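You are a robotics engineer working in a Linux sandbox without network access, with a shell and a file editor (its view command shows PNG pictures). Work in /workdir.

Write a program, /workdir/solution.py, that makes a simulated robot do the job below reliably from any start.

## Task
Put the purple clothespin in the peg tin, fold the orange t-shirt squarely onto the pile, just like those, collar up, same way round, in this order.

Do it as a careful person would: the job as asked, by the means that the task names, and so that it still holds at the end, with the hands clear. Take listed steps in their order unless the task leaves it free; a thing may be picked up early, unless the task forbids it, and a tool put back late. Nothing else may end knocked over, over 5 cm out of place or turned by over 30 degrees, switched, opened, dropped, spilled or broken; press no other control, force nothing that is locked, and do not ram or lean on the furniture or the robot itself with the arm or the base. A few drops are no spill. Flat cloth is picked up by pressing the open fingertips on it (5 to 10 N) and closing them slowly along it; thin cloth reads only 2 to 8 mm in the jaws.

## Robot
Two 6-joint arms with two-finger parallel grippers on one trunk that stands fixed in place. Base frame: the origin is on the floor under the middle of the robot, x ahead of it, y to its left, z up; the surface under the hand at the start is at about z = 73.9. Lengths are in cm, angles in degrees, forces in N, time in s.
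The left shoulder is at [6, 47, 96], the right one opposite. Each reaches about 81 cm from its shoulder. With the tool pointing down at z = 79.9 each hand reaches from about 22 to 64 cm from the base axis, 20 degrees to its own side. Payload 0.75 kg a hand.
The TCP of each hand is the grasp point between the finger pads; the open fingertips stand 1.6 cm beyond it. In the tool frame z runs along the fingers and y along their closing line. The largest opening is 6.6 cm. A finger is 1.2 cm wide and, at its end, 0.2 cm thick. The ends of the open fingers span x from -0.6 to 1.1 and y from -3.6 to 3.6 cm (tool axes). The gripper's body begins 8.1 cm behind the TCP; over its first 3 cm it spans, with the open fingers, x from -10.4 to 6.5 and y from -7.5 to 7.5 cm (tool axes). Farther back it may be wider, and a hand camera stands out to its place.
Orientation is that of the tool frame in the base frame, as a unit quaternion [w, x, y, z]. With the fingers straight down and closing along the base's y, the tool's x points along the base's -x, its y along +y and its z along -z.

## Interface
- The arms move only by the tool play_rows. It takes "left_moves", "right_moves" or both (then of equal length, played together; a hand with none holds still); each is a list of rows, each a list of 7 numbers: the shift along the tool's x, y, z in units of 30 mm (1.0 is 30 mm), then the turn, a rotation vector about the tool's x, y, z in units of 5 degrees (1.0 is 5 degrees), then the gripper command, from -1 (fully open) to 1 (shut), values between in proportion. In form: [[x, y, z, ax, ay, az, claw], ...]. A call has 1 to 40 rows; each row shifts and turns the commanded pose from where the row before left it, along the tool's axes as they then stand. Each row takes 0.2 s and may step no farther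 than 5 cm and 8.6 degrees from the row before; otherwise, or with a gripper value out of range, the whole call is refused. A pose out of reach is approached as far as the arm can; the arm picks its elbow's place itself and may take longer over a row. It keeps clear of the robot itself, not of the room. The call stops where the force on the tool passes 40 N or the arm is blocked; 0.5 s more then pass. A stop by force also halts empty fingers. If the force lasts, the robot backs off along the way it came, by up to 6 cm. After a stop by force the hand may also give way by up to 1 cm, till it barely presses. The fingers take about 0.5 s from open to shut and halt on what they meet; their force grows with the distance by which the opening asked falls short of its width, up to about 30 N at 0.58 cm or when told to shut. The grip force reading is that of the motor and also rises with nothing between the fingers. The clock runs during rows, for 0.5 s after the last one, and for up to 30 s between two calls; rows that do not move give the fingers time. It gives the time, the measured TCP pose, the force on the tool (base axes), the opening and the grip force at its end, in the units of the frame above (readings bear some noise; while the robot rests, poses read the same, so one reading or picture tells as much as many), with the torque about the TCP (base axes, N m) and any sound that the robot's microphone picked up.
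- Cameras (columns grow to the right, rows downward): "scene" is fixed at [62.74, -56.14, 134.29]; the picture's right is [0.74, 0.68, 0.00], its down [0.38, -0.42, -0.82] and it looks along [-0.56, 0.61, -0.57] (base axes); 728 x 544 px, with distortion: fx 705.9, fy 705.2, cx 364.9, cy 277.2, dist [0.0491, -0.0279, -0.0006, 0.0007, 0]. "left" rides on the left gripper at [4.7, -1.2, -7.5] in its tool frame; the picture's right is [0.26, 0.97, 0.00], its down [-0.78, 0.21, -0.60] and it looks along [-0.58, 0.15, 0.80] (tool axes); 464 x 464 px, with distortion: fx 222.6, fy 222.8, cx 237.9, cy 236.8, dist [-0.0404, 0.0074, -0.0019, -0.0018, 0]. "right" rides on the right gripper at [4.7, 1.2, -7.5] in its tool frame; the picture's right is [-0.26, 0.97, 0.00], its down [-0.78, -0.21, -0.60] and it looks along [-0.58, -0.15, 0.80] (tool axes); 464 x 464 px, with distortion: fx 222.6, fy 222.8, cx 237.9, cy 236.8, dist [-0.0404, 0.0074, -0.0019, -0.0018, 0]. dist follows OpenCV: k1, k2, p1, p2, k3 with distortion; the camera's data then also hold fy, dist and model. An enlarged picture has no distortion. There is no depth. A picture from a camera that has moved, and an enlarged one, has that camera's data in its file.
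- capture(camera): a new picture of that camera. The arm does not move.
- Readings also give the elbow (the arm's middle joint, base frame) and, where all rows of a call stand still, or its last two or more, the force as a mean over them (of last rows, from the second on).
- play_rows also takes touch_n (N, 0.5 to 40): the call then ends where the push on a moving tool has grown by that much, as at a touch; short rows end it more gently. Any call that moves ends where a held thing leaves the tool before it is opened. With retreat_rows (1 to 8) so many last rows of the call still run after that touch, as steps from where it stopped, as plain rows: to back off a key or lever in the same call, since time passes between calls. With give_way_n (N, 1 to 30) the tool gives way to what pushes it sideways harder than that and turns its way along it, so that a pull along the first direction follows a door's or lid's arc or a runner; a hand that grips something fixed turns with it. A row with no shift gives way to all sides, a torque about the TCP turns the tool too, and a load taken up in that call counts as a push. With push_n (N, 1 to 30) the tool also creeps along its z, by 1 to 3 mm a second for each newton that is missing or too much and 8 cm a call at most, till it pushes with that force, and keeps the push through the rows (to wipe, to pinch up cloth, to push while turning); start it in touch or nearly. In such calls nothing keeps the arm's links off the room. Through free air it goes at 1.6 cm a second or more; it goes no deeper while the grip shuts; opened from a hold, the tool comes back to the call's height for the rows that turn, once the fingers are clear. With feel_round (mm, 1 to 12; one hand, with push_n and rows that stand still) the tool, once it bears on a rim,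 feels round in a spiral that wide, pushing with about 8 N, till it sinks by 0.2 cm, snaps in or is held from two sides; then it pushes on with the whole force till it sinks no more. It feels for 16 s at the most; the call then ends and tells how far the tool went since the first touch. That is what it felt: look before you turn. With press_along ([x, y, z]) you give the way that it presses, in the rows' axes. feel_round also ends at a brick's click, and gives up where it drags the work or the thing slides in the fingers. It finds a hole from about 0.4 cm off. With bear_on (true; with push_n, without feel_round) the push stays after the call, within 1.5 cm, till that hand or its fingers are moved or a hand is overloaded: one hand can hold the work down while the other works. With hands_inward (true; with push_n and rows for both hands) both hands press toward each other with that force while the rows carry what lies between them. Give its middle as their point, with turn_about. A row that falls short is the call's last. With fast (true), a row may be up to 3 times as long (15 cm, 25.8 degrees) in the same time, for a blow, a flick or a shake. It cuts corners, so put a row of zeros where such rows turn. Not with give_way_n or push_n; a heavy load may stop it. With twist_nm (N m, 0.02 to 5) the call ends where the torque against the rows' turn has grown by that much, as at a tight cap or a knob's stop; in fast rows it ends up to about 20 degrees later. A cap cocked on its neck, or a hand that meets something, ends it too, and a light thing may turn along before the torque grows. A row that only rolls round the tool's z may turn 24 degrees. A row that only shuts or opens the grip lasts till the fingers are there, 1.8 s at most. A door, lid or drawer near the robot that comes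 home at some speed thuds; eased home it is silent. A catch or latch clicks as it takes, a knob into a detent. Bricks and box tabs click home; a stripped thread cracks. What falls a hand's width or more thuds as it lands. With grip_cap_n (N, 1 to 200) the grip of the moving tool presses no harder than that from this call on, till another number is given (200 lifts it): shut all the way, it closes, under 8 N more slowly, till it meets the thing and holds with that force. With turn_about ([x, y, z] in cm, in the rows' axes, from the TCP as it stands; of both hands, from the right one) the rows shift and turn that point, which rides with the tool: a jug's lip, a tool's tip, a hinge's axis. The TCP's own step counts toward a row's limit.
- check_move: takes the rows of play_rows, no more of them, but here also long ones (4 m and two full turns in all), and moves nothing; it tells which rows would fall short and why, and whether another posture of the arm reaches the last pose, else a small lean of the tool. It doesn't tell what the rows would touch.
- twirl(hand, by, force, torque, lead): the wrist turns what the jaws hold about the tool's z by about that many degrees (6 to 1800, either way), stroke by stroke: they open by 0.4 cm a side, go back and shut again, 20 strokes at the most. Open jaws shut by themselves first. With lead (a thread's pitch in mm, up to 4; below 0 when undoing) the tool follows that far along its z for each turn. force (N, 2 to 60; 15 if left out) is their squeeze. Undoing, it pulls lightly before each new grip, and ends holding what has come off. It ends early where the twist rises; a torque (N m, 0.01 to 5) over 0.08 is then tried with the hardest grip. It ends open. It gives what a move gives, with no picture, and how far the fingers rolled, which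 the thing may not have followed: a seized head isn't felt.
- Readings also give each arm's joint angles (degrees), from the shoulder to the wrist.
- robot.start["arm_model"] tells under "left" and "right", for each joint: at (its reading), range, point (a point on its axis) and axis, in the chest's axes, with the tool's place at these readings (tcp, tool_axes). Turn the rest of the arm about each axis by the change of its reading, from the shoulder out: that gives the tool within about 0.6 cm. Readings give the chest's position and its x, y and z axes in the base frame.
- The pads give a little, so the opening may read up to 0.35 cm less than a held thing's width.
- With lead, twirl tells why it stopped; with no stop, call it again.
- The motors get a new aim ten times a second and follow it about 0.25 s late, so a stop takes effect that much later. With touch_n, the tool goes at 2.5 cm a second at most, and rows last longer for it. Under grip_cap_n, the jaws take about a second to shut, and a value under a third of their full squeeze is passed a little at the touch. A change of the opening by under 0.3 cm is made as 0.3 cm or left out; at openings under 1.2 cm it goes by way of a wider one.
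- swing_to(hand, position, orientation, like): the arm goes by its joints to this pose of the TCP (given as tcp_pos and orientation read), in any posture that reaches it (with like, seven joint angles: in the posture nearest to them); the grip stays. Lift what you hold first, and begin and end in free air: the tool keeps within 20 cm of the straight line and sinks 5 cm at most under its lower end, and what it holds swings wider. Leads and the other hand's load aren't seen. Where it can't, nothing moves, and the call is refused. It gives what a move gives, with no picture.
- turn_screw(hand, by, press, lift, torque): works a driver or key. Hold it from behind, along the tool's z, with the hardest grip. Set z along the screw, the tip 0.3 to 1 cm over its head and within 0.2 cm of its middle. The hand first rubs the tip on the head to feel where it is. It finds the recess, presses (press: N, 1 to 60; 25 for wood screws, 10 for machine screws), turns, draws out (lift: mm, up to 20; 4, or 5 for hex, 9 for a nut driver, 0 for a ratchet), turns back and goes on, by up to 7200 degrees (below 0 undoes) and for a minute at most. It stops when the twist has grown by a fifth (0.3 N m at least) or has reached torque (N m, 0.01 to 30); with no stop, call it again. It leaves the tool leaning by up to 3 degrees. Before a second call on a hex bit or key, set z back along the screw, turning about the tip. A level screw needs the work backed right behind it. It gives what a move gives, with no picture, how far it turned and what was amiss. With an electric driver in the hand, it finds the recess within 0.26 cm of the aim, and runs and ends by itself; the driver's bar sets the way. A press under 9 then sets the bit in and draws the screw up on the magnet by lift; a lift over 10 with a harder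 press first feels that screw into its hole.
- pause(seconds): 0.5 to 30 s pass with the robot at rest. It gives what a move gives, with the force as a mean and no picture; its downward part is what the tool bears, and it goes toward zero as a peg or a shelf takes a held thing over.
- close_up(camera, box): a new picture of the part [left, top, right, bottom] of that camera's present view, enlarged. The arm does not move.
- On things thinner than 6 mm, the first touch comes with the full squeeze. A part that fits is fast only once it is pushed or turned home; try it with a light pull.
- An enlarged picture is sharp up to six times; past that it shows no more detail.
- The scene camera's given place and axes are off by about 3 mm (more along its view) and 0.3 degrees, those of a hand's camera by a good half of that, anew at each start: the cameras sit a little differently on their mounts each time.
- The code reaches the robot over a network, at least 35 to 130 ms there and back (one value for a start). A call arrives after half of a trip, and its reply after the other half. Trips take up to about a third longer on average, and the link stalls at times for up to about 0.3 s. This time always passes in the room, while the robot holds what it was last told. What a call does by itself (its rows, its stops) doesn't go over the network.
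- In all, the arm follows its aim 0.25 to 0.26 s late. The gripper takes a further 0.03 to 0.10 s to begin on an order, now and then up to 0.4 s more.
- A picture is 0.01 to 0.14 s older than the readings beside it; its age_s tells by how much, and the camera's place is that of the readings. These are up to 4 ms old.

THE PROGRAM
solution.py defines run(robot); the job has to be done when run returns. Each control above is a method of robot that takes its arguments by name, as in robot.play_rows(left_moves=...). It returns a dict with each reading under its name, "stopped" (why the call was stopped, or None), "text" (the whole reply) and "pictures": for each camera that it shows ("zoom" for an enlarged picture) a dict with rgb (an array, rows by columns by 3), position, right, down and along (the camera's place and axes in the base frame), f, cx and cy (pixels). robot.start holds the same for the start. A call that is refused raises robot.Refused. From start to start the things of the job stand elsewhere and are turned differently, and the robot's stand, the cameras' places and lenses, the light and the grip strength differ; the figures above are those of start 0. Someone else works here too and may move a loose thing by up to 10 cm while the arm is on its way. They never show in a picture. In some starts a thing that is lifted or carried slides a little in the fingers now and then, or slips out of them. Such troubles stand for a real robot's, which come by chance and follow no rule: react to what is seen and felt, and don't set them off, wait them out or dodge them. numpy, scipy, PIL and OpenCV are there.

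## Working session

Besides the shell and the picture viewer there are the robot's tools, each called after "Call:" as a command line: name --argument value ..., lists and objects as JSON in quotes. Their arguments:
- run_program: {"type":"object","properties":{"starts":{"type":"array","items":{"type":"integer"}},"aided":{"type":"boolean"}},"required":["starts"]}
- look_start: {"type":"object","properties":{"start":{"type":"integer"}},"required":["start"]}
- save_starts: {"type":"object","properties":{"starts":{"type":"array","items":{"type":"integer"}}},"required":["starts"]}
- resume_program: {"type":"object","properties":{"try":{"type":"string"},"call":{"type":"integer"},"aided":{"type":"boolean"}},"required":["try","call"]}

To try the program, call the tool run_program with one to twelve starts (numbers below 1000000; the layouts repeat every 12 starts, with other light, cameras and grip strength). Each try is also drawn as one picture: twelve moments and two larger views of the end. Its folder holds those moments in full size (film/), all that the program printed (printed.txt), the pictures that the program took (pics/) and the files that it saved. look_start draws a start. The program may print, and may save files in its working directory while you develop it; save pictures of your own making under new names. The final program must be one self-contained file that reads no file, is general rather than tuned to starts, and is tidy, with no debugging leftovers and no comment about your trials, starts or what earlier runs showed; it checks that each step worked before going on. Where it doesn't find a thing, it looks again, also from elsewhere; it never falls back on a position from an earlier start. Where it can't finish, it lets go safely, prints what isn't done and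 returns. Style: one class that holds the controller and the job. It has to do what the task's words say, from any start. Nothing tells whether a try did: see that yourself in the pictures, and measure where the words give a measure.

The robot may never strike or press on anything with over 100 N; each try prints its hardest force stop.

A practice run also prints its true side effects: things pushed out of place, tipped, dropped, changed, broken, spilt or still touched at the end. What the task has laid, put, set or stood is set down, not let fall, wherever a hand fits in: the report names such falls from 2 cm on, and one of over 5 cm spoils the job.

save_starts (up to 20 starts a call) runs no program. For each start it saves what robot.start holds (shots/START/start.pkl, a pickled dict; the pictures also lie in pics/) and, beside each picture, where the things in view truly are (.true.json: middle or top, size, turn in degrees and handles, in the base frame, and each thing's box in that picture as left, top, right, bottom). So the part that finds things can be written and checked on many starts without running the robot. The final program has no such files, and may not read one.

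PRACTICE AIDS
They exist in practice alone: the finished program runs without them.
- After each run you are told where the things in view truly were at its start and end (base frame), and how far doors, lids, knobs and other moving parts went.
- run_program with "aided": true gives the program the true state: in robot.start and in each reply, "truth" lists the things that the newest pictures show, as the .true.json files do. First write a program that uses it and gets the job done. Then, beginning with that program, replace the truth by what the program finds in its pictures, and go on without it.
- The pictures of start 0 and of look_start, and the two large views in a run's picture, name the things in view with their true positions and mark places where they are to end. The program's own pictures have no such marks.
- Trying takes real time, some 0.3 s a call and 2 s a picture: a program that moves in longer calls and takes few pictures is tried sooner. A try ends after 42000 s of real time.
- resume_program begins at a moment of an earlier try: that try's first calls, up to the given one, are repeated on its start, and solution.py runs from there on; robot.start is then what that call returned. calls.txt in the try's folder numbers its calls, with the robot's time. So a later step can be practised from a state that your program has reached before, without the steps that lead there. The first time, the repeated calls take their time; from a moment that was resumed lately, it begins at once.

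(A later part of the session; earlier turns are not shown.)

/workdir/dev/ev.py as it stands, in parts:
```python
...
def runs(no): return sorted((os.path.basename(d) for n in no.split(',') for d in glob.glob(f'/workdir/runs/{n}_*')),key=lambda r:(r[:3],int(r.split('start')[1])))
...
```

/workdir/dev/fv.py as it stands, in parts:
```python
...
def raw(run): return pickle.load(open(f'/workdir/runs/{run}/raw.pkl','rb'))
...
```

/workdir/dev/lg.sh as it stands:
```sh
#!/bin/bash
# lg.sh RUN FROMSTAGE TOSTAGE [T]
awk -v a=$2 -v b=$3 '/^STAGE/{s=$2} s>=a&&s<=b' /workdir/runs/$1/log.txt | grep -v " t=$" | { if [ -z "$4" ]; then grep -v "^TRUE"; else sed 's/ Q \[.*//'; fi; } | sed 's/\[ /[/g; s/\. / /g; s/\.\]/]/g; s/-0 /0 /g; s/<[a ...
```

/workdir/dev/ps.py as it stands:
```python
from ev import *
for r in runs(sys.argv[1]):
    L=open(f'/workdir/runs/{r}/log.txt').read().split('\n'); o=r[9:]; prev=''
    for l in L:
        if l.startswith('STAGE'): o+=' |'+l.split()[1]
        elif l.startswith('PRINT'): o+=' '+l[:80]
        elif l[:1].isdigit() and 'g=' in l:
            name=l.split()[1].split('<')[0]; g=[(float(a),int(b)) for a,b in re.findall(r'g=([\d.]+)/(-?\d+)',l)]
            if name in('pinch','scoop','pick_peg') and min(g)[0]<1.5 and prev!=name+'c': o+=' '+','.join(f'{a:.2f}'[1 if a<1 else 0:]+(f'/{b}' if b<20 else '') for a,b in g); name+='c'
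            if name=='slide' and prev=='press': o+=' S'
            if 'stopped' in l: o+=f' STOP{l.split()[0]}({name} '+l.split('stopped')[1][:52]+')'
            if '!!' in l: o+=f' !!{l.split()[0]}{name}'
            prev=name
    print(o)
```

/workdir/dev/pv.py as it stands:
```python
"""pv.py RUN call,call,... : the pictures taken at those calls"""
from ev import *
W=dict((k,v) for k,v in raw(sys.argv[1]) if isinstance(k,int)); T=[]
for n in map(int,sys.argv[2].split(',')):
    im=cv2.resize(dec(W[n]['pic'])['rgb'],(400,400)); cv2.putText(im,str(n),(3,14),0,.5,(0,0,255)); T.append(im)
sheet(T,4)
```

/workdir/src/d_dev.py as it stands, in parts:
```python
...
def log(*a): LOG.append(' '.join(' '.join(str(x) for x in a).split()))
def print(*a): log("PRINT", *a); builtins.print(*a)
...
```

```bash
cd /workdir/dev; ./lg.sh 055_start480010 5 5 | tail -9 | cut -c1-200; echo; ./lg.sh 055_start900004 5 6 | grep -v -E "look_down|rise|press" | cut -c1-170; python3 sq.py 055 | cut -c1-150
```

```text
188 press t=225.9 | r [40.4 9.6 81.7] d=[0.2 0.1 -0.2] l=20 F=[2 3 0] g=6.01/0
189 press t=227.1 | r [40.3 9.5 80.7] d=[0.1 0 -0.7] l=20 F=[-1 0 0] g=6.01/0
190 press t=228.3 | r [40.4 9.7 80.3] d=[0.1 0.2 0 ] l=20 F=[3 2 0] g=6.01/0
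191 press t=229.4 | r [40.4 9.7 79.7] d=[0.1 0.2 -0.2] l=20 F=[2 2 0] g=6.01/0
192 press t=230.7 | r [40.5 9.9 79.5] d=[0.2 0.4 0.2] l=21 F=[0 1 1] g=6.01/0
193 press t=231.9 | r [40.5 10 79.1] d=[0.3 0.5 0.1] l=21 F=[0 1 2] g=6.01/0
194 scoop t=233.8 | r [40.7 15.1 79 ] d=[1.1 0.3 0.3] l=34 F=[-4 -6 3] g=6.01/0
PRINT Stopped because row 1 steps farther than a row can; nothing moved Not done: laying it on the pile; making it smooth and square there
195 rise t=235.1 | r [40.3 14.6 86.3] d=[-0.4 -0.5 -4.4] l=33 F=[0 -1 -1] g=6.01/0

STAGE 5 stack_packet call 173 table 73.24 squint [1 -0.2 1.5] [2 -1.7 -2.9] w=1545
174 park t=219.3 | l [36.3 37.7 99.5] d=[0.3 -0.3 0.3] l=1 F=[3 0 1] g=6.59/0
FIT shirt [36.7 5.3 6.7 20.4 17.7] cov 0.96 out 0.00 guess [37.6 5.2 5.4]
179 scoop t=225.3 | r [39.9 -2.9 77.7] d=[0.3 0.1 0.8] l=41 F=[1 0 1] g=6.01/0
183 scoop t=231.2 | r [40.3 1.2 75 ] d=[1.3 -1.1 0.4] l=40 F=[-3 -8 6] g=6.01/0
184 scoop t=233.2 | r [39.2 1.2 74 ] d=[0 0.9 0.9] l=41 F=[0 2 6] g=0.97/25
185 carry t=240.7 | r [52.1 -47.5 78.7] d=[0.2 1 -0.2] l=4 F=[-2 2 5] g=0.88/23
186 settle t=241.4 | r [52.1 -47.7 78.7] d=[0.4 1.7 -0.3] l=4 F=[2 3 5] g=0.88/24
187 tow_onto_pile t=243.8 | r [51.9 -50.7 84.1] d=[-0.4 0.5 -1.9] l=5 F=[-1 0 -1] g=5.05/0
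STAGE 6 square_up call 187 table 73.24 squint [1 -0.2 1.5] [2 -1.7 -2.9] w=1844
188 square_up t=252.0 | r [47.9 -50.2 83.4] d=[-0.3 0.5 -0.4] l=2 F=[1 0 -1] g=2.46/0
FIT shirt [37.2 -36.3 57.9 -34 59.1 -53 41.8 -53.2] cov 0.85 out 0.00 guess [35.2 -38.9 54.6]
194 drag t=257.6 | r [41.4 -38.3 81 ] d=[0.4 0 0.9] l=1 F=[0 0 1] g=1.34/0
199 drag t=264.6 | r [38.2 -39 78.2] d=[0.9 0.5 0.4] l=2 F=[5 1 5] g=1.3/2
FIT shirt [41.7 -32.7 50.8 -32.3 56.3 -48.6 37.2 -54.5] cov 0.95 out 0.02 guess [35.2 -38.9 54.6]
205 drag t=271.0 | r [45.8 -34.6 81.2] d=[0.3 0.1 1 ] l=1 F=[1 0 2] g=1.3/1
210 drag t=278.1 | r [38.2 -36.7 77.6] d=[0.1 0.3 -0.9] l=1 F=[2 1 0] g=1.3/1
FIT shirt [40.9 -32.4 52.4 -34.2 54 -48.3 36.3 -53.5] cov 0.92 out 0.01 guess [35.2 -38.9 54.6]
216 drag t=284.4 | r [45.1 -34.4 81.1] d=[0.4 0 1 ] l=1 F=[0 -1 2] g=1.3/1
225 drag t=296.0 | r [38.3 -36.1 75.5] d=[0.2 0.1 -0.9] l=1 F=[2 1 0] g=1.29/0
FIT shirt [37.5 -34.1 48.8 -34.1 52.3 -47.3 36.5 -55.4] cov 0.97 out 0.00 guess [35.2 -38.9 54.6]
231 drag t=302.3 | r [48.9 -45 81 ] d=[0.3 0.4 0.9] l=1 F=[1 1 1] g=1.3/2
235 drag t=308.4 | r [56.7 -45.6 77.8] d=[-0.3 0.6 -0.9] l=1 F=[-4 -1 1] g=1.32/0
FIT shirt [38.4 -35.3 51.9 -35.9 51.7 -47.3 38.5 -59.4] cov 0.95 out 0.00 guess [35.2 -38.9 54.6]
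241 drag t=314.5 | r [48.2 -45 81.6] d=[0.3 0.4 1.4] l=1 F=[1 0 1] g=1.3/1
245 drag t=320.6 | r [56.2 -44.7 78.4] d=[-0.3 -0.1 -0.9] l=1 F=[-3 -1 2] g=1.3/1
FIT shirt [38 -35.5 51.1 -35.6 52 -47.4 38.9 -59.2] cov 0.93 out 0.00 guess [35.2 -38.9 54.6]
PRINT Stopped because the t-shirt does not lie square on the pile Not done: making it smooth and square there
  18189 fit -12.0,6.2 7.7,7.9 7.4,-9.6 -10.3,-10.7 | neck [ 9.7 -1.2] top 3.9 Q -12.7,6.5 7.9,8.4 8.8,-8.5 -11.2,-10.6
  18189 fit -11.6,8.7 8.0,8.4 6.9,-9.1 -12.6,-8.1 | neck [ 9.3 -0.9] top 3.6 Q -12.8,9.1 8.3,8.9 7.9,-9.1 -13.7,-8.1
  18189 fit -10.9,8.2 8.3,8.7 9.0,-8.9 -11.5,-8.4 | neck [10.8 -0. ] top 4.0 Q -11.6,8.7 8.7,9.6 10.2,-8.6 -12.1,-8.2
  55503 fit -8.9,11.2 10.6,8.7 8.3,-10.2 -11.2,-6.0 | neck [10.9 -0.6] top 3.3 Q -9.6,11.4 10.9,8.5 8.9,-9.3 -11.3,-6.4
  55503 fit -10.0,9.6 10.1,9.1 8.7,-10.5 -10.8,-7.7 | neck [10.9 -0.6] top 3.2 Q -11.1,9.4 10.2,8.8 9.4,-9.3 -11.3,-8.0
  77778 fit -9.6,8.0 9.8,7.7 8.4,-9.2 -9.2,-8.8 | neck [11.8 -0.3] top 3.9 Q -10.1,8.1 11.9,7.2 9.2,-9.8 -9.4,-9.1
  77778 fit -10.6,8.3 9.8,8.1 8.7,-8.8 -10.0,-8.5 | neck [11.6 -0.1] top 3.7 Q -11.1,8.5 11.6,7.3 9.5,-9.7 -10.4,-8.8
 123457 fit -10.4,7.2 9.4,10.0 8.4,-10.4 -9.2,-9.5 | neck [10.7 -0.9] top 3.6 Q -11.0,7.5 9.7,10.5 9.7,-9.9 -9.6,-10.0
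 123457 fit -10.4,8.0 9.4,10.2 8.5,-10.3 -10.1,-8.6 | neck [10.7 -0.6] top 3.5 Q -11.0,8.1 9.7,10.8 9.3,-10.2 -10.7,-9.0
 240007 fit -8.9,10.1 10.1,9.3 9.4,-9.8 -8.9,-6.6 | neck [11.9  0.4] top 3.5 Q -9.1,10.5 11.4,9.5 10.9,-9.1 -9.6,-6.3
 240007 fit -10.1,8.8 9.5,9.5 9.7,-10.1 -10.0,-8.1 | neck [11.5  0.1] top 3.0 Q -10.6,9.1 10.3,9.2 10.8,-9.4 -10.8,-7.9
 333329 fit -11.3,6.7 8.3,9.5 9.8,-7.6 -8.3,-10.0 | neck [8.4 1.4] top 3.5 Q -12.1,6.8 10.0,9.3 10.3,-6.6 -9.1,-9.5
 333329 fit -10.8,8.7 9.0,9.5 8.9,-8.1 -10.1,-7.6 | neck [8.4 1.4] top 3.3 Q -11.8,8.8 10.6,9.4 9.8,-6.8 -10.7,-7.5
 700008 fit -7.4,11.2 10.8,7.8 8.6,-9.4 -10.7,-5.9 | neck [11.8 -1.9] top 3.3 Q -7.5,11.7 13.4,6.6 8.7,-10.4 -11.0,-5.6
 700008 fit -8.5,9.2 10.3,8.0 9.0,-9.9 -10.3,-7.6 | neck [11.8 -1.6] top 3.3 Q -9.1,9.6 12.8,7.0 9.5,-10.6 -10.8,-7.1
 700008 fit -10.6,8.7 10.4,9.7 9.3,-9.6 -10.4,-7.9 | neck [11.3  0.4] top 3.1 Q -10.6,9.5 10.5,9.4 10.2,-8.9 -10.9,-7.6
 812342 fit -11.5,8.6 9.8,9.1 7.4,-9.6 -9.4,-8.5 | neck [ 9.8 -0.1] top 3.8 Q -11.7,9.1 10.0,9.4 7.9,-8.1 -10.4,-8.1
 812342 fit -10.8,7.6 9.6,9.8 9.9,-8.7 -7.7,-9.2 | neck [10.9  0.9] top 3.8 Q -11.4,7.9 10.4,10.3 10.3,-7.0 -8.5,-8.9
 812342 fit -11.0,8.3 10.0,9.2 8.8,-9.2 -10.4,-8.7 | neck [11.  -0.2] top 3.9 Q -11.8,8.7 10.2,9.5 9.8,-7.7 -10.8,-8.6
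 900004 fit -8.3,11.0 12.1,7.1 7.7,-11.4 -8.9,-6.5 | neck [11.9 -1.9] top 3.6 Q -7.8,11.3 12.7,6.6 9.6,-11.6 -9.4,-5.9
 900004 fit -2.9,13.1 5.8,10.8 6.3,-6.4 -13.7,-6.5 | neck [7.6 3.1] top 19.8 Q -3.1,9.7 7.9,10.3 6.8,-7.2 -12.3,-6.6
 900004 fit -3.6,13.6 6.8,8.6 4.2,-5.4 -14.2,-5.2 | neck [7.3 3.6] top 20.2 Q -2.7,11.1 9.3,4.6 4.7,-6.8 -13.2,-4.1
 900004 fit -7.4,13.0 3.4,9.7 2.9,-4.0 -14.5,-7.1 | neck [6.  6.3] top 20.1 Q -3.1,13.0 8.3,6.8 4.0,-4.5 -13.4,-0.7
 900004 fit -7.0,11.6 5.8,7.1 2.3,-3.8 -13.8,-11.5 | neck [6.1 6. ] top 20.8 Q -3.7,12.0 7.7,4.0 4.3,-4.6 -12.3,-2.3
 900004 fit -7.4,11.5 5.2,7.6 2.5,-4.0 -13.4,-11.4 | neck [6.2 6. ] top 20.8 Q -3.7,12.0 6.3,7.0 4.3,-4.6 -12.1,-2.3
 999995 fit -10.8,4.6 7.9,9.7 10.7,-6.7 -7.2,-11.5 | neck [11.   1.7] top 3.7 Q -11.6,4.7 8.5,10.3 11.6,-5.5 -7.6,-11.1
 999995 fit -10.1,8.7 8.8,9.9 10.1,-6.8 -9.7,-7.6 | neck [11.2  1.5] top 3.6 Q -11.2,8.3 10.6,9.8 10.6,-6.6 -10.1,-7.3
 999995 fit -9.9,8.6 9.7,8.9 9.5,-7.9 -9.8,-7.4 | neck [11.8  0.3] top 3.6 Q -11.0,8.5 11.1,9.1 10.6,-7.4 -10.2,-7.3
```

View /workdir/pics/a.png

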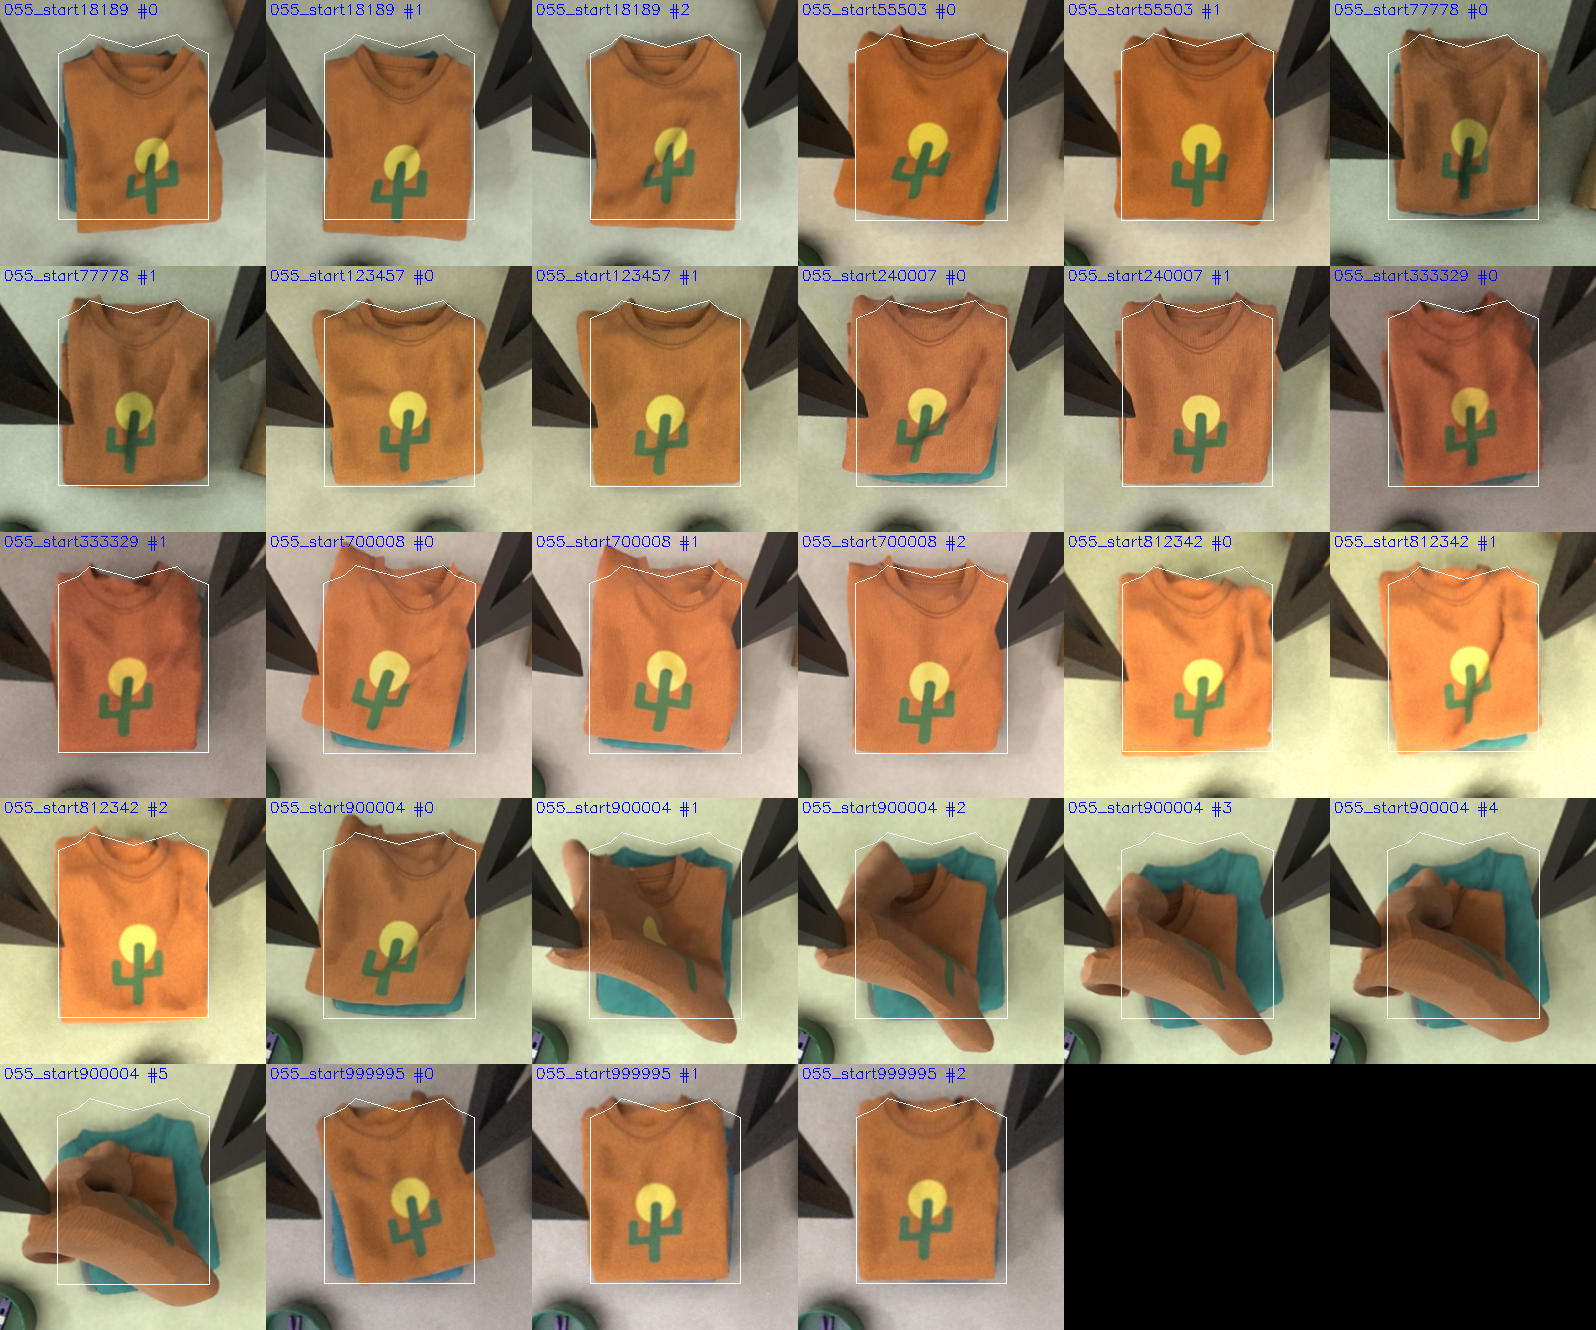

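```bash
cd /workdir/dev; grep -E "^(18[0-7]) " ../runs/055_start480010/log.txt | grep -v "t= *$" | cut -c1-260; echo; ./lg.sh 055_start654320 1 1 | grep -v -E "look_down|rise|press|survey|settle" | cut -c1-200 | tail -32
```

```text
181 look_down<stack_packet t=218.2 | r [40.4 9.3 85.8] d=[0.3 0.3 0.2] l=20 F=[-1 -2 0] g=6.6/0
183 scoop<stack_packet t=219.8 | r [40.3 9.5 85.7] d=[-5.7 7.2 7.4] l=20 F=[-1 -2 1] g=6.01/0 !! rightrm can: row 1 (row 1: joint 2 at its end (1 is at the shoulder); short by 2.0 c
184 press<scoop t=221.0 | r [40.3 9.7 85.8] d=[0. 0.2 0.1] l=21 F=[-1 -1 1] g=6.01/0 !! rightrm can: row 3 (row 3: joint 2 at its end (1 is at the shoulder); short by 0.0 c
185 press<scoop t=222.2 | r [40.7 9.8 85.5] d=[0.4 0.3 0.1] l=21 F=[ 0 -1 2] g=6.01/0
186 press<scoop t=223.6 | r [40.7 9.8 85.2] d=[0.4 0.3 0.1] l=21 F=[-1 -1 0] g=6.01/0
187 press<scoop t=224.8 | r [40.4 9.5 82.3] d=[ 0.2 -0. -2.5] l=20 F=[0 1 0] g=6.01/0

75 drag t=77.0 | l [47 16.2 77.2] d=[-0.1 -0.1 0.6] l=0 F=[0 1 0] g=2.62/0
79 drag t=85.0 | l [46.8 32.3 74.9] d=[0.2 -0.9 0.3] l=1 F=[2 -3 5] g=1.12/0
FIT shirt [26.3 8.9 23.5] cov 0.99 out 0.00 guess [25.5 10 22.4]
85 pinch t=92.0 | l [33.9 -3.5 81.2] d=[0.1 0.4 3.4] l=2 F=[-3 5 1] g=5.98/0 | r [67.1 0.3 82.2] d=[0 0.4 4.2] l=65 F=[0 -1 3] g=5.95/0 !! rightrm can: row 11 (row 11: the arm can't take that pose fro
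LM [0.5 -2.5]
LM [-0.7 0.4]
88 pinch t=93.4 | l [34 -3.8 80.5] d=[0.9 -0.3 4.3] l=2 F=[1 -1 1] g=3.29/0 | r [67.3 0.3 82.5] d=[-0.2 2.8 6 ] l=66 F=[0 -1 2] g=3.25/0 !! rightrm can: row 1 (row 1: the arm can't take that pose from
LM [-1 1] NOMATCH
LM [-0.1 -0.1]
100 pinch t=106.2 | r [66.6 -1.9 81.2] d=[0.1 -0.4 -1.1] l=64 F=[2 0 -2] g=3.25/0
LM [-0.4 1 ] NOMATCH
104 pinch t=109.6 | r [66.1 -0.9 81.5] d=[0 -0.4 -1.4] l=64 F=[1 0 -2] g=3.25/0
LM [-0.4 1 ] NOMATCH
108 pinch t=117.9 | l [32.7 -4.1 75.4] d=[0.2 -0.2 0.7] l=2 F=[1 -1 8] g=0.45/6 | r [67.3 0.3 79.8] d=[1.2 0.4 -1.5] l=65 F=[0 -1 2] g=0.0/26 !! rightrm can: row 2 (row 2: joint 2 at its end (1 is at 
109 pinch t=119.7 | l [32.3 -3.4 76.2] d=[-0.4 0.8 -1.5] l=2 F=[1 0 -1] g=0.24/33 | r [67.1 0.4 80.9] d=[-0.2 0.1 -1.4] l=64 F=[1 3 -3] g=0.0/26
110 pinch t=121.1 | r [65.7 1.1 87 ] d=[0.4 -0.2 2 ] l=66 F=[0 1 0] g=5.95/0
LM [-4.9 -0.5] NOMATCH
112 pinch t=122.6 | r [60.6 0.4 81.2] d=[0.2 -0.4 -2.3] l=64 F=[3 2 -3] g=3.74/0
LM [1.5 -1.5] NOMATCH
117 pinch t=126.6 | r [62.1 -0.9 82.1] d=[0.1 -0.2 -0.8] l=64 F=[3 2 -2] g=3.74/0
LM [-1.5 1.5] NOMATCH
120 pinch t=129.0 | r [60.6 0.6 82.7] d=[0.1 -0.1 -1.2] l=64 F=[2 2 -2] g=3.74/0
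LM [1.5 -1.5] NOMATCH
131 pinch t=141.1 | r [60.8 0.9 76.5] d=[0.4 0.1 0.6] l=66 F=[-4 -4 7] g=0.14/33
132 pinch t=142.5 | r [60.7 0.9 77 ] d=[-0.1 0 -1.9] l=64 F=[3 2 -4] g=0.14/33
133 carry t=147.5 | l [28.6 -20.3 84.3] d=[1.4 0.5 1 ] l=34 F=[2 -2 1] g=0.24/33 | r [58.5 -28.1 88.6] d=[-0.1 0.6 -0.3] l=14 F=[3 2 -1] g=0.14/33
135 carry t=152.4 | l [27.9 -12.4 76.9] d=[0.7 0.3 0.1] l=13 F=[1 -2 1] g=0.24/33 | r [58.8 -4.8 79.3] d=[0.2 0.2 1.5] l=27 F=[-1 0 2] g=0.14/33
138 let_go t=156.5 | l [25.9 -9.5 79.1] d=[-0.2 0.3 -1.6] l=12 F=[2 -5 0] g=1.33/0 | r [58.6 -2.6 79.7] d=[0.2 -0.7 -2.1] l=27 F=[-1 -1 -1] g=1.33/0
FIT shirt [28 -13.7 -2.2 -1 5.3 4.5] cov 0.69 out 0.00 guess [25 -9 0]
FIT shirt [23.3 8.1 25.4] cov 0.15 out 0.30 guess [26.3 8.9 23.5]
FIT shirt [28.4 -15.3 -2.6] cov 0.48 out 0.00 guess [25 -9 0]
PRINT Stopped because a side of the t-shirt does not lie folded in Not done: folding in the t-shirt's first side; folding in its second side; folding it in half; turning it the pile's way round; layin
```

```bash
cd /workdir/dev; ./lg.sh 055_start654320 0 1 T | awk '{print} /^85 /{exit}' | grep -v -E "look_down|press|settle|TRUE (peg|folded|cloth|rag|mend)" | cut -c1-180 | tail -42; python3 - <<'E'
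from ev import *
W=dict((k,v) for k,v in raw('055_start480010') if isinstance(k,int))
for n in (181,183,184): print([l for l in W[n]['text'].split('\n') if 'right_joint' in l or 'reach' in l or 'row' in l])
E
```

```text
TRUE purple clothespin [36.4, 1.1, 75.6] 5.0
TRUE orange t-shirt mid [48.4, 3.8, 75.0] own [[32.5 -18 74.8] [22.1 9 74.9] [48.2 30.4 74.8] [67.4 -14.5 74.8]] neck [67.2, 11.9, 74.8] top 76.6
44 ease_off t=48.1 | r [36.7 -0.2 75 ] d=[-0.2 -0.2 -0.9] l=1 F=[1 2 0] g=4.2/0
TRUE purple clothespin [36.4, 1.1, 75.6] 6.0
TRUE orange t-shirt mid [48.4, 3.8, 75.0] own [[32.5 -18 74.8] [22.1 9 74.9] [48.2 30.4 74.8] [67.4 -14.5 74.8]] neck [67.2, 11.9, 74.8] top 76.5
45 ease_off t=48.9 | r [36.6 -0.3 75.1] d=[-0.3 -0.2 -0.8] l=1 F=[1 1 -1] g=4.2/0
TRUE orange t-shirt mid [48.4, 3.8, 75.0] own [[32.5 -18.1 74.8] [22.1 9 74.9] [48.2 30.4 74.8] [67.4 -14.5 74.8]] neck [67.2, 11.9, 74.8] top 76.6
46 ease_off t=49.7 | r [36.6 -0.2 75.4] d=[-0.3 -0.2 -0.6] l=1 F=[2 2 -2] g=4.2/0
TRUE purple clothespin [36.5, 1.1, 75.6] 6.0
TRUE orange t-shirt mid [48.4, 3.8, 75.0] own [[32.5 -18.1 74.8] [22.1 9 74.8] [48.2 30.4 74.8] [67.4 -14.5 74.8]] neck [67.2, 11.9, 74.8] top 76.8
47 pick_peg t=53.0 | r [36.8 -0.2 75.6] d=[-0.1 -0.2 -0.4] l=1 F=[2 3 1] g=1.26/16
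48 rise t=54.0 | r [36.7 -0.2 83 ] d=[-0.2 -0.2 -0.9] l=2 F=[-1 0 -2] g=1.26/16
TRUE purple clothespin [36.5, 1.1, 82.9] 6.0
49 lay_peg_in_tin t=56.2 | r [29.7 -25.2 85.3] d=[0.1 0.4 1 ] l=0 F=[1 2 0] g=1.26/16
TRUE purple clothespin [29.8, -24.1, 85.2] 2.0
FIT tin [29.8 -25.6] cov 0.78 out 0.00 guess [29.2 -25.5]
51 lay_peg_in_tin t=57.1 | r [30.1 -25.2 82.1] d=[0.3 0.4 0.8] l=1 F=[0 0 1] g=1.26/16
TRUE purple clothespin [30.2, -24.0, 82.1] 2.0
TRUE purple clothespin [29.7, -24.5, 81.6] 3.0
53 set_peg_down t=59.2 | r [30 -25.4 77.4] d=[0.4 0.6 0.2] l=1 F=[0 1 1] g=1.26/16
TRUE purple clothespin [29.9, -24.1, 77.3] 3.0
TRUE purple clothespin [29.9, -24.1, 76.2] 3.0
TRUE purple clothespin [29.9, -24.1, 75.6] 3.0
TRUE purple clothespin [29.9, -24.1, 75.6] 2.0
57 set_peg_down t=64.3 | r [29.8 -25.6 75.4] d=[0.2 0.4 -0.3] l=1 F=[1 1 -1] g=2.76/0
58 rise t=65.5 | r [29.2 -26.1 84 ] d=[-0.4 -0.1 -0.8] l=1 F=[0 1 -1] g=2.76/0
FIT tin [29.9 -25.6] cov 0.83 out 0.00 guess [30.1 -25.9]
STAGE 1 fold_first_side call 59 table 74.8 squint w=231
63 survey t=67.7 | l [36.6 19.3 100.1] d=[-0.4 0.3 0.3] l=0 F=[-2 2 -1] g=6.61/0 | r [36.6 -19.2 99.8] d=[-0.4 -0.2 0 ] l=0 F=[-2 -1 -1] g=6.54/0
FIT shirt [26 -5.8 22.4] cov 1.00 out 0.00 guess [24.4 3.6 0 ]
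FIT pile [54.2 -35.8 -5.4 20.8 18.3] cov 0.93 out 0.00 guess [54.3 -35.4 -5.2]
71 survey t=74.2 | l [36.8 19.2 100 ] d=[-0.2 0.2 0.2] l=0 F=[-3 2 0] g=6.61/0 | r [36.9 -19.2 99 ] d=[-0.1 -0.2 -0.8] l=1 F=[0 -1 -2] g=6.54/0
FIT shirt [26.1 -5.6 22.4] cov 1.00 out 0.00 guess [24.4 4.8 0 ]
75 drag t=77.0 | l [47 16.2 77.2] d=[-0.1 -0.1 0.6] l=0 F=[0 1 0] g=2.62/0
TRUE orange t-shirt mid [48.4, 3.8, 75.0] own [[32.5 -18.1 74.8] [22.1 9 74.8] [48.2 30.4 74.9] [67.4 -14.5 74.8]] neck [67.2, 11.9, 74.8] top 76.9
79 drag t=85.0 | l [46.8 32.3 74.9] d=[0.2 -0.9 0.3] l=1 F=[2 -3 5] g=1.12/0
TRUE orange t-shirt mid [47.8, 18.5, 74.9] own [[33.1 -4.8 74.8] [20.5 23.6 74.8] [48.4 46.2 74.8] [67.5 -0.5 74.9]] neck [66.0, 26.2, 74.8] top 76.3
80 rise t=86.7 | l [45.9 33 83.1] d=[-0.7 -0.1 -0.7] l=1 F=[0 0 -1] g=1.44/0
TRUE orange t-shirt mid [47.8, 18.6, 74.9] own [[33.1 -4.8 74.8] [20.4 23.6 74.8] [48.4 46.3 74.9] [67.5 -0.3 74.9]] neck [66.0, 26.3, 74.8] top 76.3
81 survey t=88.7 | l [36.8 19 99 ] d=[-0.2 0 -0.8] l=1 F=[0 0 -1] g=6.61/0 | r [36.9 -19.2 99.1] d=[-0.1 -0.2 -0.7] l=1 F=[1 0 -2] g=6.54/0
FIT shirt [26.3 8.9 23.5] cov 0.99 out 0.00 guess [25.5 10 22.4]
85 pinch t=92.0 | l [33.9 -3.5 81.2] d=[0.1 0.4 3.4] l=2 F=[-3 5 1] g=5.98/0 | r [67.1 0.3 82.2] d=[0 0.4 4.2] l=65 F=[0 -1 3] g=5.95/0 !! rightrm can: row 11 (row 11: the arm can'
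['right_joint angles: [55.2, 67.2, 0.0, 15.1, 10.4, 81.0, 32.2]']
['right_joint angles: [55.3, 67.8, 0.0, 14.3, 11.0, 81.0, 32.4]', 'right hand out of reach, approached as far as the arm can: row 1 (row 1: joint 2 at its end (1 is at the shoulder); short by 2.0 cm and 5.0 degrees)']
['right_joint angles: [55.2, 68.0, 0.0, 13.8, 11.4, 80.9, 32.4]', 'right hand out of reach, approached as far as the arm can: row 3 (row 3: joint 2 at its end (1 is at the shoulder); short by 0.0 cm and 0.0 degrees)']
```

```bash
cd /workdir/dev; ./lg.sh 055_start654320 0 0 T | awk '{print} /^43 /{exit}' | grep -v -E "TRUE (peg|folded|cloth|rag|mend)" | sed 's/own \[\[.*\]\]//' | awk '!/^TRUE/ || !s[$0]++' | cut -c1-150
```

```text
STAGE 0 put_peg_away call 0 table 73.9 squint w=0
TRUE purple clothespin [28.4, 46.8, 75.2] -62.0
TRUE orange t-shirt mid [50.4, 11.2, 74.9]  neck [70.5, 13.2, 74.8] top 75.6
7 park t=2.9 | r [36 -37.8 99.8] d=[0 0.2 -0.1] l=1 F=[2 1 0] g=6.61/0
8 pick_peg t=5.3 | l [28 47 84.2] d=[0.4 -0.2 0.3] l=1 F=[1 0 1] g=6.61/0
10 pick_peg t=6.5 | l [29.2 45.5 78.2] d=[0.5 -0.1 0.3] l=1 F=[-1 0 2] g=6.61/0
12 pick_peg t=7.4 | l [28.9 45.7 76.7] d=[0.6 -0.4 0.3] l=1 F=[0 0 1] g=4.2/0
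13 settle t=8.2 | l [28.3 46 76.5] d=[0.5 -0.4 0 ] l=1 F=[1 -1 -1] g=4.2/0
14 press t=9.7 | l [28.5 46.1 76.2] d=[0.7 -0.3 -0.3] l=1 F=[1 -1 2] g=4.2/0
15 press t=10.9 | l [28.5 46.2 75.8] d=[0.7 -0.3 0.1] l=1 F=[0 0 1] g=4.2/0
16 press t=12.1 | l [28.4 46.2 75.6] d=[0.6 -0.3 0.2] l=1 F=[-1 -1 2] g=4.2/0
17 press t=13.2 | l [28.5 46.2 75.3] d=[0.7 -0.3 0.2] l=1 F=[2 0 1] g=4.2/0
18 press t=14.4 | l [28.5 46.2 75 ] d=[0.7 -0.3 0.2] l=1 F=[2 1 0] g=4.2/0
19 press t=15.6 | l [28.4 46.2 74.7] d=[0.7 -0.3 0.2] l=1 F=[-1 0 4] g=4.2/0
20 ease_off t=16.3 | l [28.2 46.2 74.8] d=[0.4 -0.3 0.1] l=1 F=[1 0 -1] g=4.2/0
21 ease_off t=17.1 | l [28.2 46.2 75.1] d=[0.5 -0.3 0.1] l=1 F=[1 -1 -2] g=4.2/0
22 pick_peg t=20.5 | l [28.2 46.2 75.2] d=[0.4 -0.3 0.2] l=1 F=[1 0 1] g=1.23/12
TRUE purple clothespin [28.2, 46.7, 75.2] -61.0
23 rise t=21.7 | l [27.4 46.3 83.4] d=[-0.4 -0.1 -0.2] l=1 F=[-1 0 -3] g=1.23/16
TRUE purple clothespin [27.4, 47.2, 83.4] -60.0
24 pass_peg_on t=24.6 | l [36 0.5 81.6] d=[0 0.5 0.1] l=1 F=[-2 4 0] g=1.23/16
TRUE purple clothespin [36.4, 1.8, 81.3] 1.0
25 set_peg_down t=26.0 | l [36.3 -0.1 77 ] d=[0.3 -0.1 0.5] l=1 F=[1 0 1] g=1.23/16
TRUE purple clothespin [36.7, 1.3, 76.7] 1.0
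26 press t=27.6 | l [36.4 -0.2 75.8] d=[0.4 -0.2 -1 ] l=1 F=[1 1 4] g=1.23/16
TRUE purple clothespin [36.8, 1.2, 75.5] 0.0
TRUE orange t-shirt mid [50.4, 11.2, 74.9]  neck [70.5, 13.2, 74.8] top 75.5
27 press t=28.7 | l [36.7 0 75.8] d=[0.7 0 0.5] l=1 F=[0 3 7] g=1.23/15
TRUE purple clothespin [37.0, 1.4, 75.4] 0.0
TRUE orange t-shirt mid [49.2, 6.5, 74.9]  neck [68.6, 12.3, 74.8] top 75.7
28 set_peg_down t=30.1 | l [36.5 0.1 75.4] d=[0.5 0.1 -0.5] l=1 F=[2 -3 2] g=2.83/0
TRUE purple clothespin [36.8, 1.0, 75.6] 5.0
TRUE orange t-shirt mid [48.5, 3.9, 75.0]  neck [67.3, 12.0, 74.8] top 76.7
29 rise t=31.2 | l [36.1 0.8 82.5] d=[0.1 0.8 -2 ] l=2 F=[0 0 -1] g=2.8/0
TRUE purple clothespin [36.6, 1.3, 75.6] 4.0
TRUE orange t-shirt mid [48.5, 3.9, 75.0]  neck [67.3, 11.9, 74.8] top 76.8
30 rise t=32.0 | l [36.1 0.8 84 ] d=[0.1 0.8 -0.6] l=2 F=[0 0 -2] g=2.8/0
31 park t=35.0 | l [36.1 37.8 101.5] d=[0.1 -0.2 0.9] l=0 F=[2 0 1] g=6.61/0
32 pick_peg t=38.0 | r [36 -0.1 84.8] d=[0 -0.1 0.2] l=0 F=[-2 -5 0] g=6.61/0
34 pick_peg t=39.2 | r [36.5 0.4 79.1] d=[0.1 0.4 0.6] l=1 F=[0 0 0] g=6.61/0
36 pick_peg t=40.6 | r [36.9 0.1 76.9] d=[0 0.1 -0.2] l=0 F=[-1 -4 0] g=4.2/0
37 press t=42.2 | r [36.9 0.2 75.3] d=[0 0.2 -1.7] l=0 F=[-2 -3 1] g=4.2/0
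38 press t=43.3 | r [37 0.3 74.9] d=[0.1 0.3 0.1] l=1 F=[-3 -4 5] g=4.2/0
39 ease_off t=44.1 | r [37 0.2 74.9] d=[0.1 0.3 0 ] l=0 F=[-1 -2 4] g=4.2/0
40 ease_off t=45.0 | r [36.9 0.2 74.9] d=[0 0.2 -0.3] l=0 F=[0 0 2] g=4.2/0
41 ease_off t=45.8 | r [36.9 0.1 74.9] d=[-0.1 0.1 -0.6] l=0 F=[0 -1 2] g=4.2/0
TRUE purple clothespin [36.6, 1.2, 75.6] 4.0
TRUE orange t-shirt mid [48.5, 3.9, 75.0]  neck [67.3, 11.9, 74.8] top 76.7
42 ease_off t=46.6 | r [36.8 0 75 ] d=[-0.1 0 -0.9] l=0 F=[-1 -1 2] g=4.2/0
TRUE purple clothespin [36.5, 1.2, 75.6] 5.0
TRUE orange t-shirt mid [48.5, 3.9, 75.0]  neck [67.3, 11.9, 74.8] top 76.6
43 ease_off t=47.4 | r [36.8 -0.1 74.9] d=[-0.2 -0.1 -0.9] l=1 F=[1 1 1] g=4.2/0
```

View /workdir/runs/055_start654320/film.png

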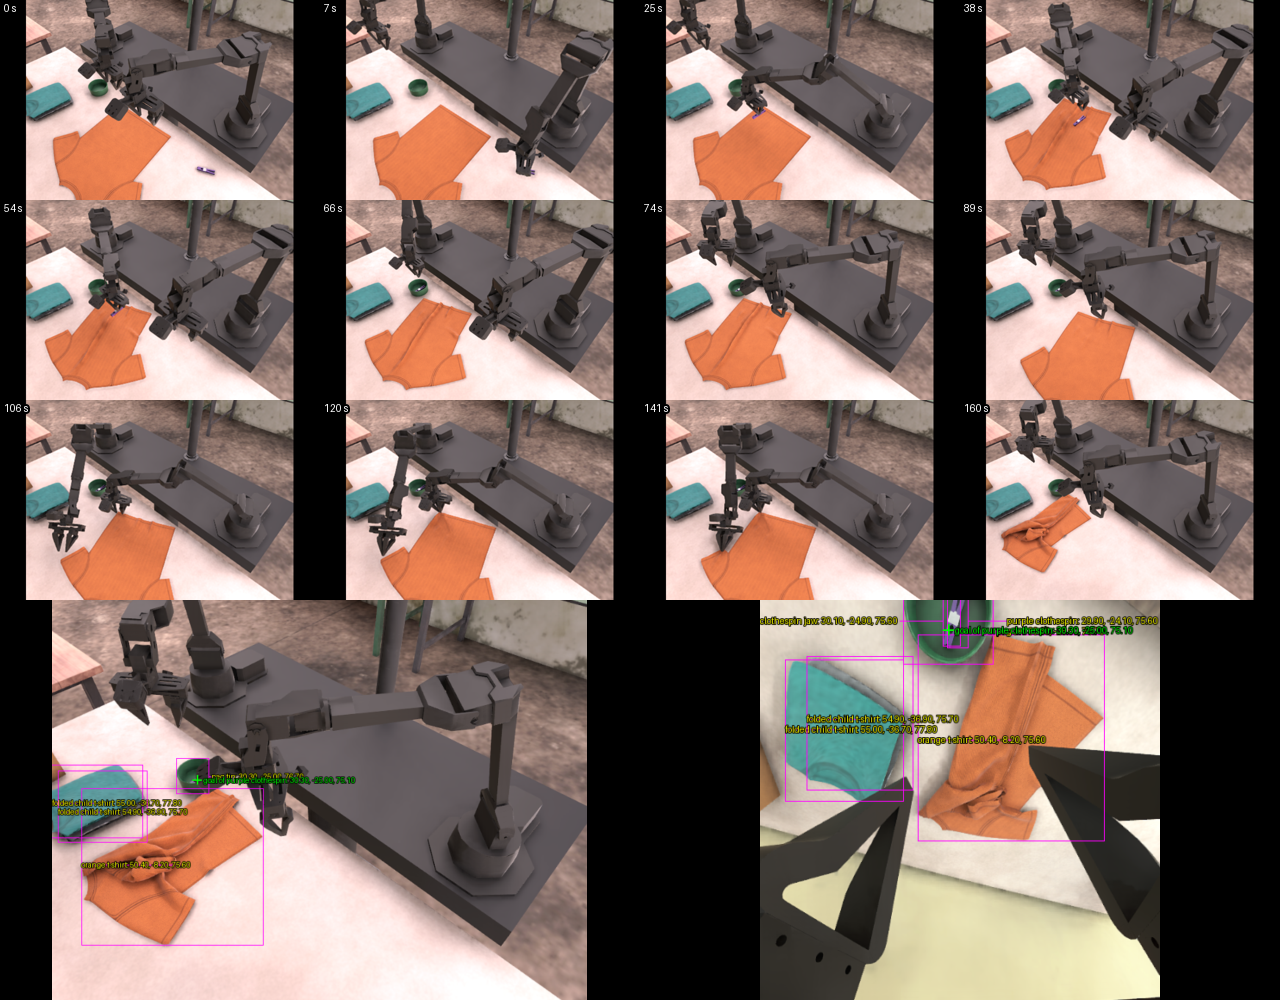

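```bash
cd /workdir/dev; cat > x32.py <<'E'
from ev import *
H=[];D=[]
for r in runs('043,045,047,051,055'):
    p=f'/workdir/runs/{r}/log.txt'
    if not os.path.exists(p): continue
    L=[l for l in open(p) if l[0].isdigit() and 'g=' in l]
    z=lambda l: float(re.search(r'\| . \[([^\]]*)\]',l).group(1).split()[2])
    for i,l in enumerate(L):
        if 'set_peg_down<pass_peg_on' in l and 'press' in L[i-1]:
            g=[m for m in L[:i] if m.split()[1].startswith('pick_peg')][-1]; t=[m for m in L[:i] if m.split()[1].startswith('press<pick_peg')][-1]
            H.append((z(L[i-1])-z(g),z(L[i-1])-z(t)+.1,z(L[i-1])-z(l)))
        if 'drag<square_up' in l and 'press' in L[i-1]:
            F=lambda l: re.search(r'F=\[([^\]]*)\]',l).group(1).split()
            D.append(f"{r[9:]}:{F(L[i-1])[2]}>{','.join(F(l))} dz{z(l)-z(L[i-1]):.1f}")
H=np.array(H); np.set_printoptions(precision=2); print(len(H),H.mean(0),H.std(0),H.min(0),H.max(0)); print(' | '.join(D))
E
python3 x32.py; ./lg.sh 055_start900004 6 6 | sed -n '7,15p' | cut -c1-120; python3 ps.py 055 | cut -c1-220
```

```text
60 [0.15 0.71 0.35] [0.21 0.23 0.11] [-0.2  0.3  0. ] [0.7 1.3 0.6]
2411:6>2,-3,5 dz0.0 | 2411:5>-5,4,7 dz-0.1 | 2411:6>0,5,7 dz-0.1 | 15608:5>5,5,9 dz-0.2 | 15608:6>6,2,6 dz-0.1 | 39610:6>-2,-4,5 dz0.0 | 61204:5>-2,3,3 dz-0.1 | 61204:5>6,1,6 dz-0.1 | 270009:8>-4,-1,4 dz-0.1 | 593007:6>5,1,5 dz-0.1 | 593007:5>-4,2,5 dz-0.1 | 18189:4>-2,-3,4 dz-0.1 | 18189:4>-6,1,3 dz-0.6 | 55503:4>-4,3,5 dz-0.1 | 77778:4>6,0,6 dz-0.1 | 123457:4>-3,-2,4 dz-0.1 | 240007:4>4,4,5 dz-0.1 | 333329:6>-2,-5,4 dz0.0 | 700008:4>-4,2,5 dz-0.2 | 700008:4>5,1,5 dz-0.1 | 812342:5>-7,3,6 dz-0.2 | 812342:5>6,-3,5 dz0.0 | 900004:4>5,1,5 dz-0.1 | 900004:4>2,1,0 dz-1.3 | 900004:4>2,1,0 dz-1.4 | 900004:4>-4,-1,1 dz-1.4 | 900004:4>-3,-1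,2 dz-1.4 | 999995:5>2,-4,5 dz-0.1 | 999995:5>-5,2,4 dz-0.3
194 drag t=257.6 | r [41.4 -38.3 81 ] d=[0.4 0 0.9] l=1 F=[0 0 1] g=1.34/0
195 press t=259.2 | r [41.4 -38.3 80 ] d=[0.4 0 -0.9] l=1 F=[1 -1 2] g=1.34/0
196 press t=260.9 | r [41.4 -38.2 79.3] d=[0.4 0 -0.1] l=1 F=[1 -1 1] g=1.32/3
197 press t=262.1 | r [41.4 -38.2 78.6] d=[0.5 0.1 -0.2] l=1 F=[0 0 2] g=1.32/3
198 press t=263.2 | r [41.4 -38.2 78.3] d=[0.4 0.1 0.2] l=1 F=[0 0 4] g=1.32/3
199 drag t=264.6 | r [38.2 -39 78.2] d=[0.9 0.5 0.4] l=2 F=[5 1 5] g=1.3/2
200 rise t=265.8 | r [36.9 -39.3 86.5] d=[-0.3 0.1 -0.7] l=1 F=[0 0 -1] g=1.29/2
201 look_down t=267.2 | r [45.3 -45 88.2] d=[-0.2 0.3 -0.1] l=12 F=[-3 0 0] g=6.59/0
203 look_down t=268.6 | r [45.5 -45 96.1] d=[-0.1 0.2 -1.1] l=13 F=[1 0 -2] g=6.59/0
18189 |0 1.18/13 1.25/11 |1 .19,.19 |2 .19,.00 .00 .30 |3 .30,.00 .00 .00 .34,.27 !!207pinchc |4 .34 |5 !!246look_down .99 |6
55503 |0 1.25/13 1.25/13 |1 .20,.23 |2 .20,.15 |3 .28,.23 |4 .30 |5 .80/13 |6
77778 |0 1.21/13 1.21/12 |1 .22,.00 .22 |2 .19,.19 |3 .28,.31 !!150pinchc |4 .34 |5 .99 |6
123457 |0 1.24/12 1.22/13 |1 .24,.22 |2 .16,.16 |3 .30,.22 |4 .32 |5 .84 |6
240007 |0 1.22/13 1.24/12 |1 .20,.22 |2 .19,.24 |3 .20,.34 |4 .40/6 |5 .86/12 |6
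333329 |0 1.29/15 1.26/11 |1 .20,.20 |2 .17,.44/4 |3 .31,.31 |4 .31 |5 .99 |6
480010 |0 1.25/11 1.30/14 |1 .21,.21 |2 .18,.18 |3 .26,.21 !!143pinchc |4 .31 |5 !!183scoop !!184press PRINT Stopped because row 1 steps farther than a row can; nothing moved. Not don
654320 |0 1.23/12 1.26/16 |1 !!85pinch !!88pinch .45/6,.00 !!108pinchc .14 PRINT Stopped because a side of the t-shirt does not lie folded in. Not done: fo
700008 |0 1.21/13 1.21/13 |1 .22,.19 |2 .15,.26 |3 .22,.27 |4 .31 |5 .87 |6
812342 |0 1.21/14 1.27/11 |1 .12,.15 |2 .15,.25 |3 .28,.25 |4 .31 |5 .87 |6
900004 |0 1.25/14 1.26/15 |1 .21,.20 |2 .20,.57/4 |3 .28,.27 |4 .41/6 |5 .97 |6 PRINT Stopped because the t-shirt does not lie square on the pile. Not done: mak
999995 |0 1.18/13 1.22/14 |1 .22,.26 |2 .26,.26 |3 .26,.35 !!142pinchc |4 .45 |5 1.09 |6
```

```bash
cd /workdir/dev; python3 pv.py 055_start900004 202,204,248,250; grep -h -E "(press|drag)<(drag|square_up)" ../runs/05[15]*/log.txt | grep -o "g=.*" | sed 's/ !!.*//' | sort | uniq -c | tr '\n' ' '
```

```text
      1 g=1.09/0       1 g=1.11/0       1 g=1.11/1       2 g=1.12/0       2 g=1.13/0       2 g=1.14/0       3 g=1.15/0       1 g=1.18/0       3 g=1.19/0       2 g=1.2/0       2 g=1.24/0      10 g=1.25/0      12 g=1.26/0      19 g=1.27/0       6 g=1.28/0      44 g=1.29/0       2 g=1.29/1      25 g=1.3/0      15 g=1.3/1       2 g=1.3/2       9 g=1.31/0       1 g=1.31/1      33 g=1.32/0       1 g=1.32/1       3 g=1.32/3      30 g=1.33/0       1 g=1.33/1      10 g=1.34/0       3 g=1.4/0       1 g=1.41/0       2 g=1.43/0       2 g=1.44/0       1 g=1.46/0 
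```

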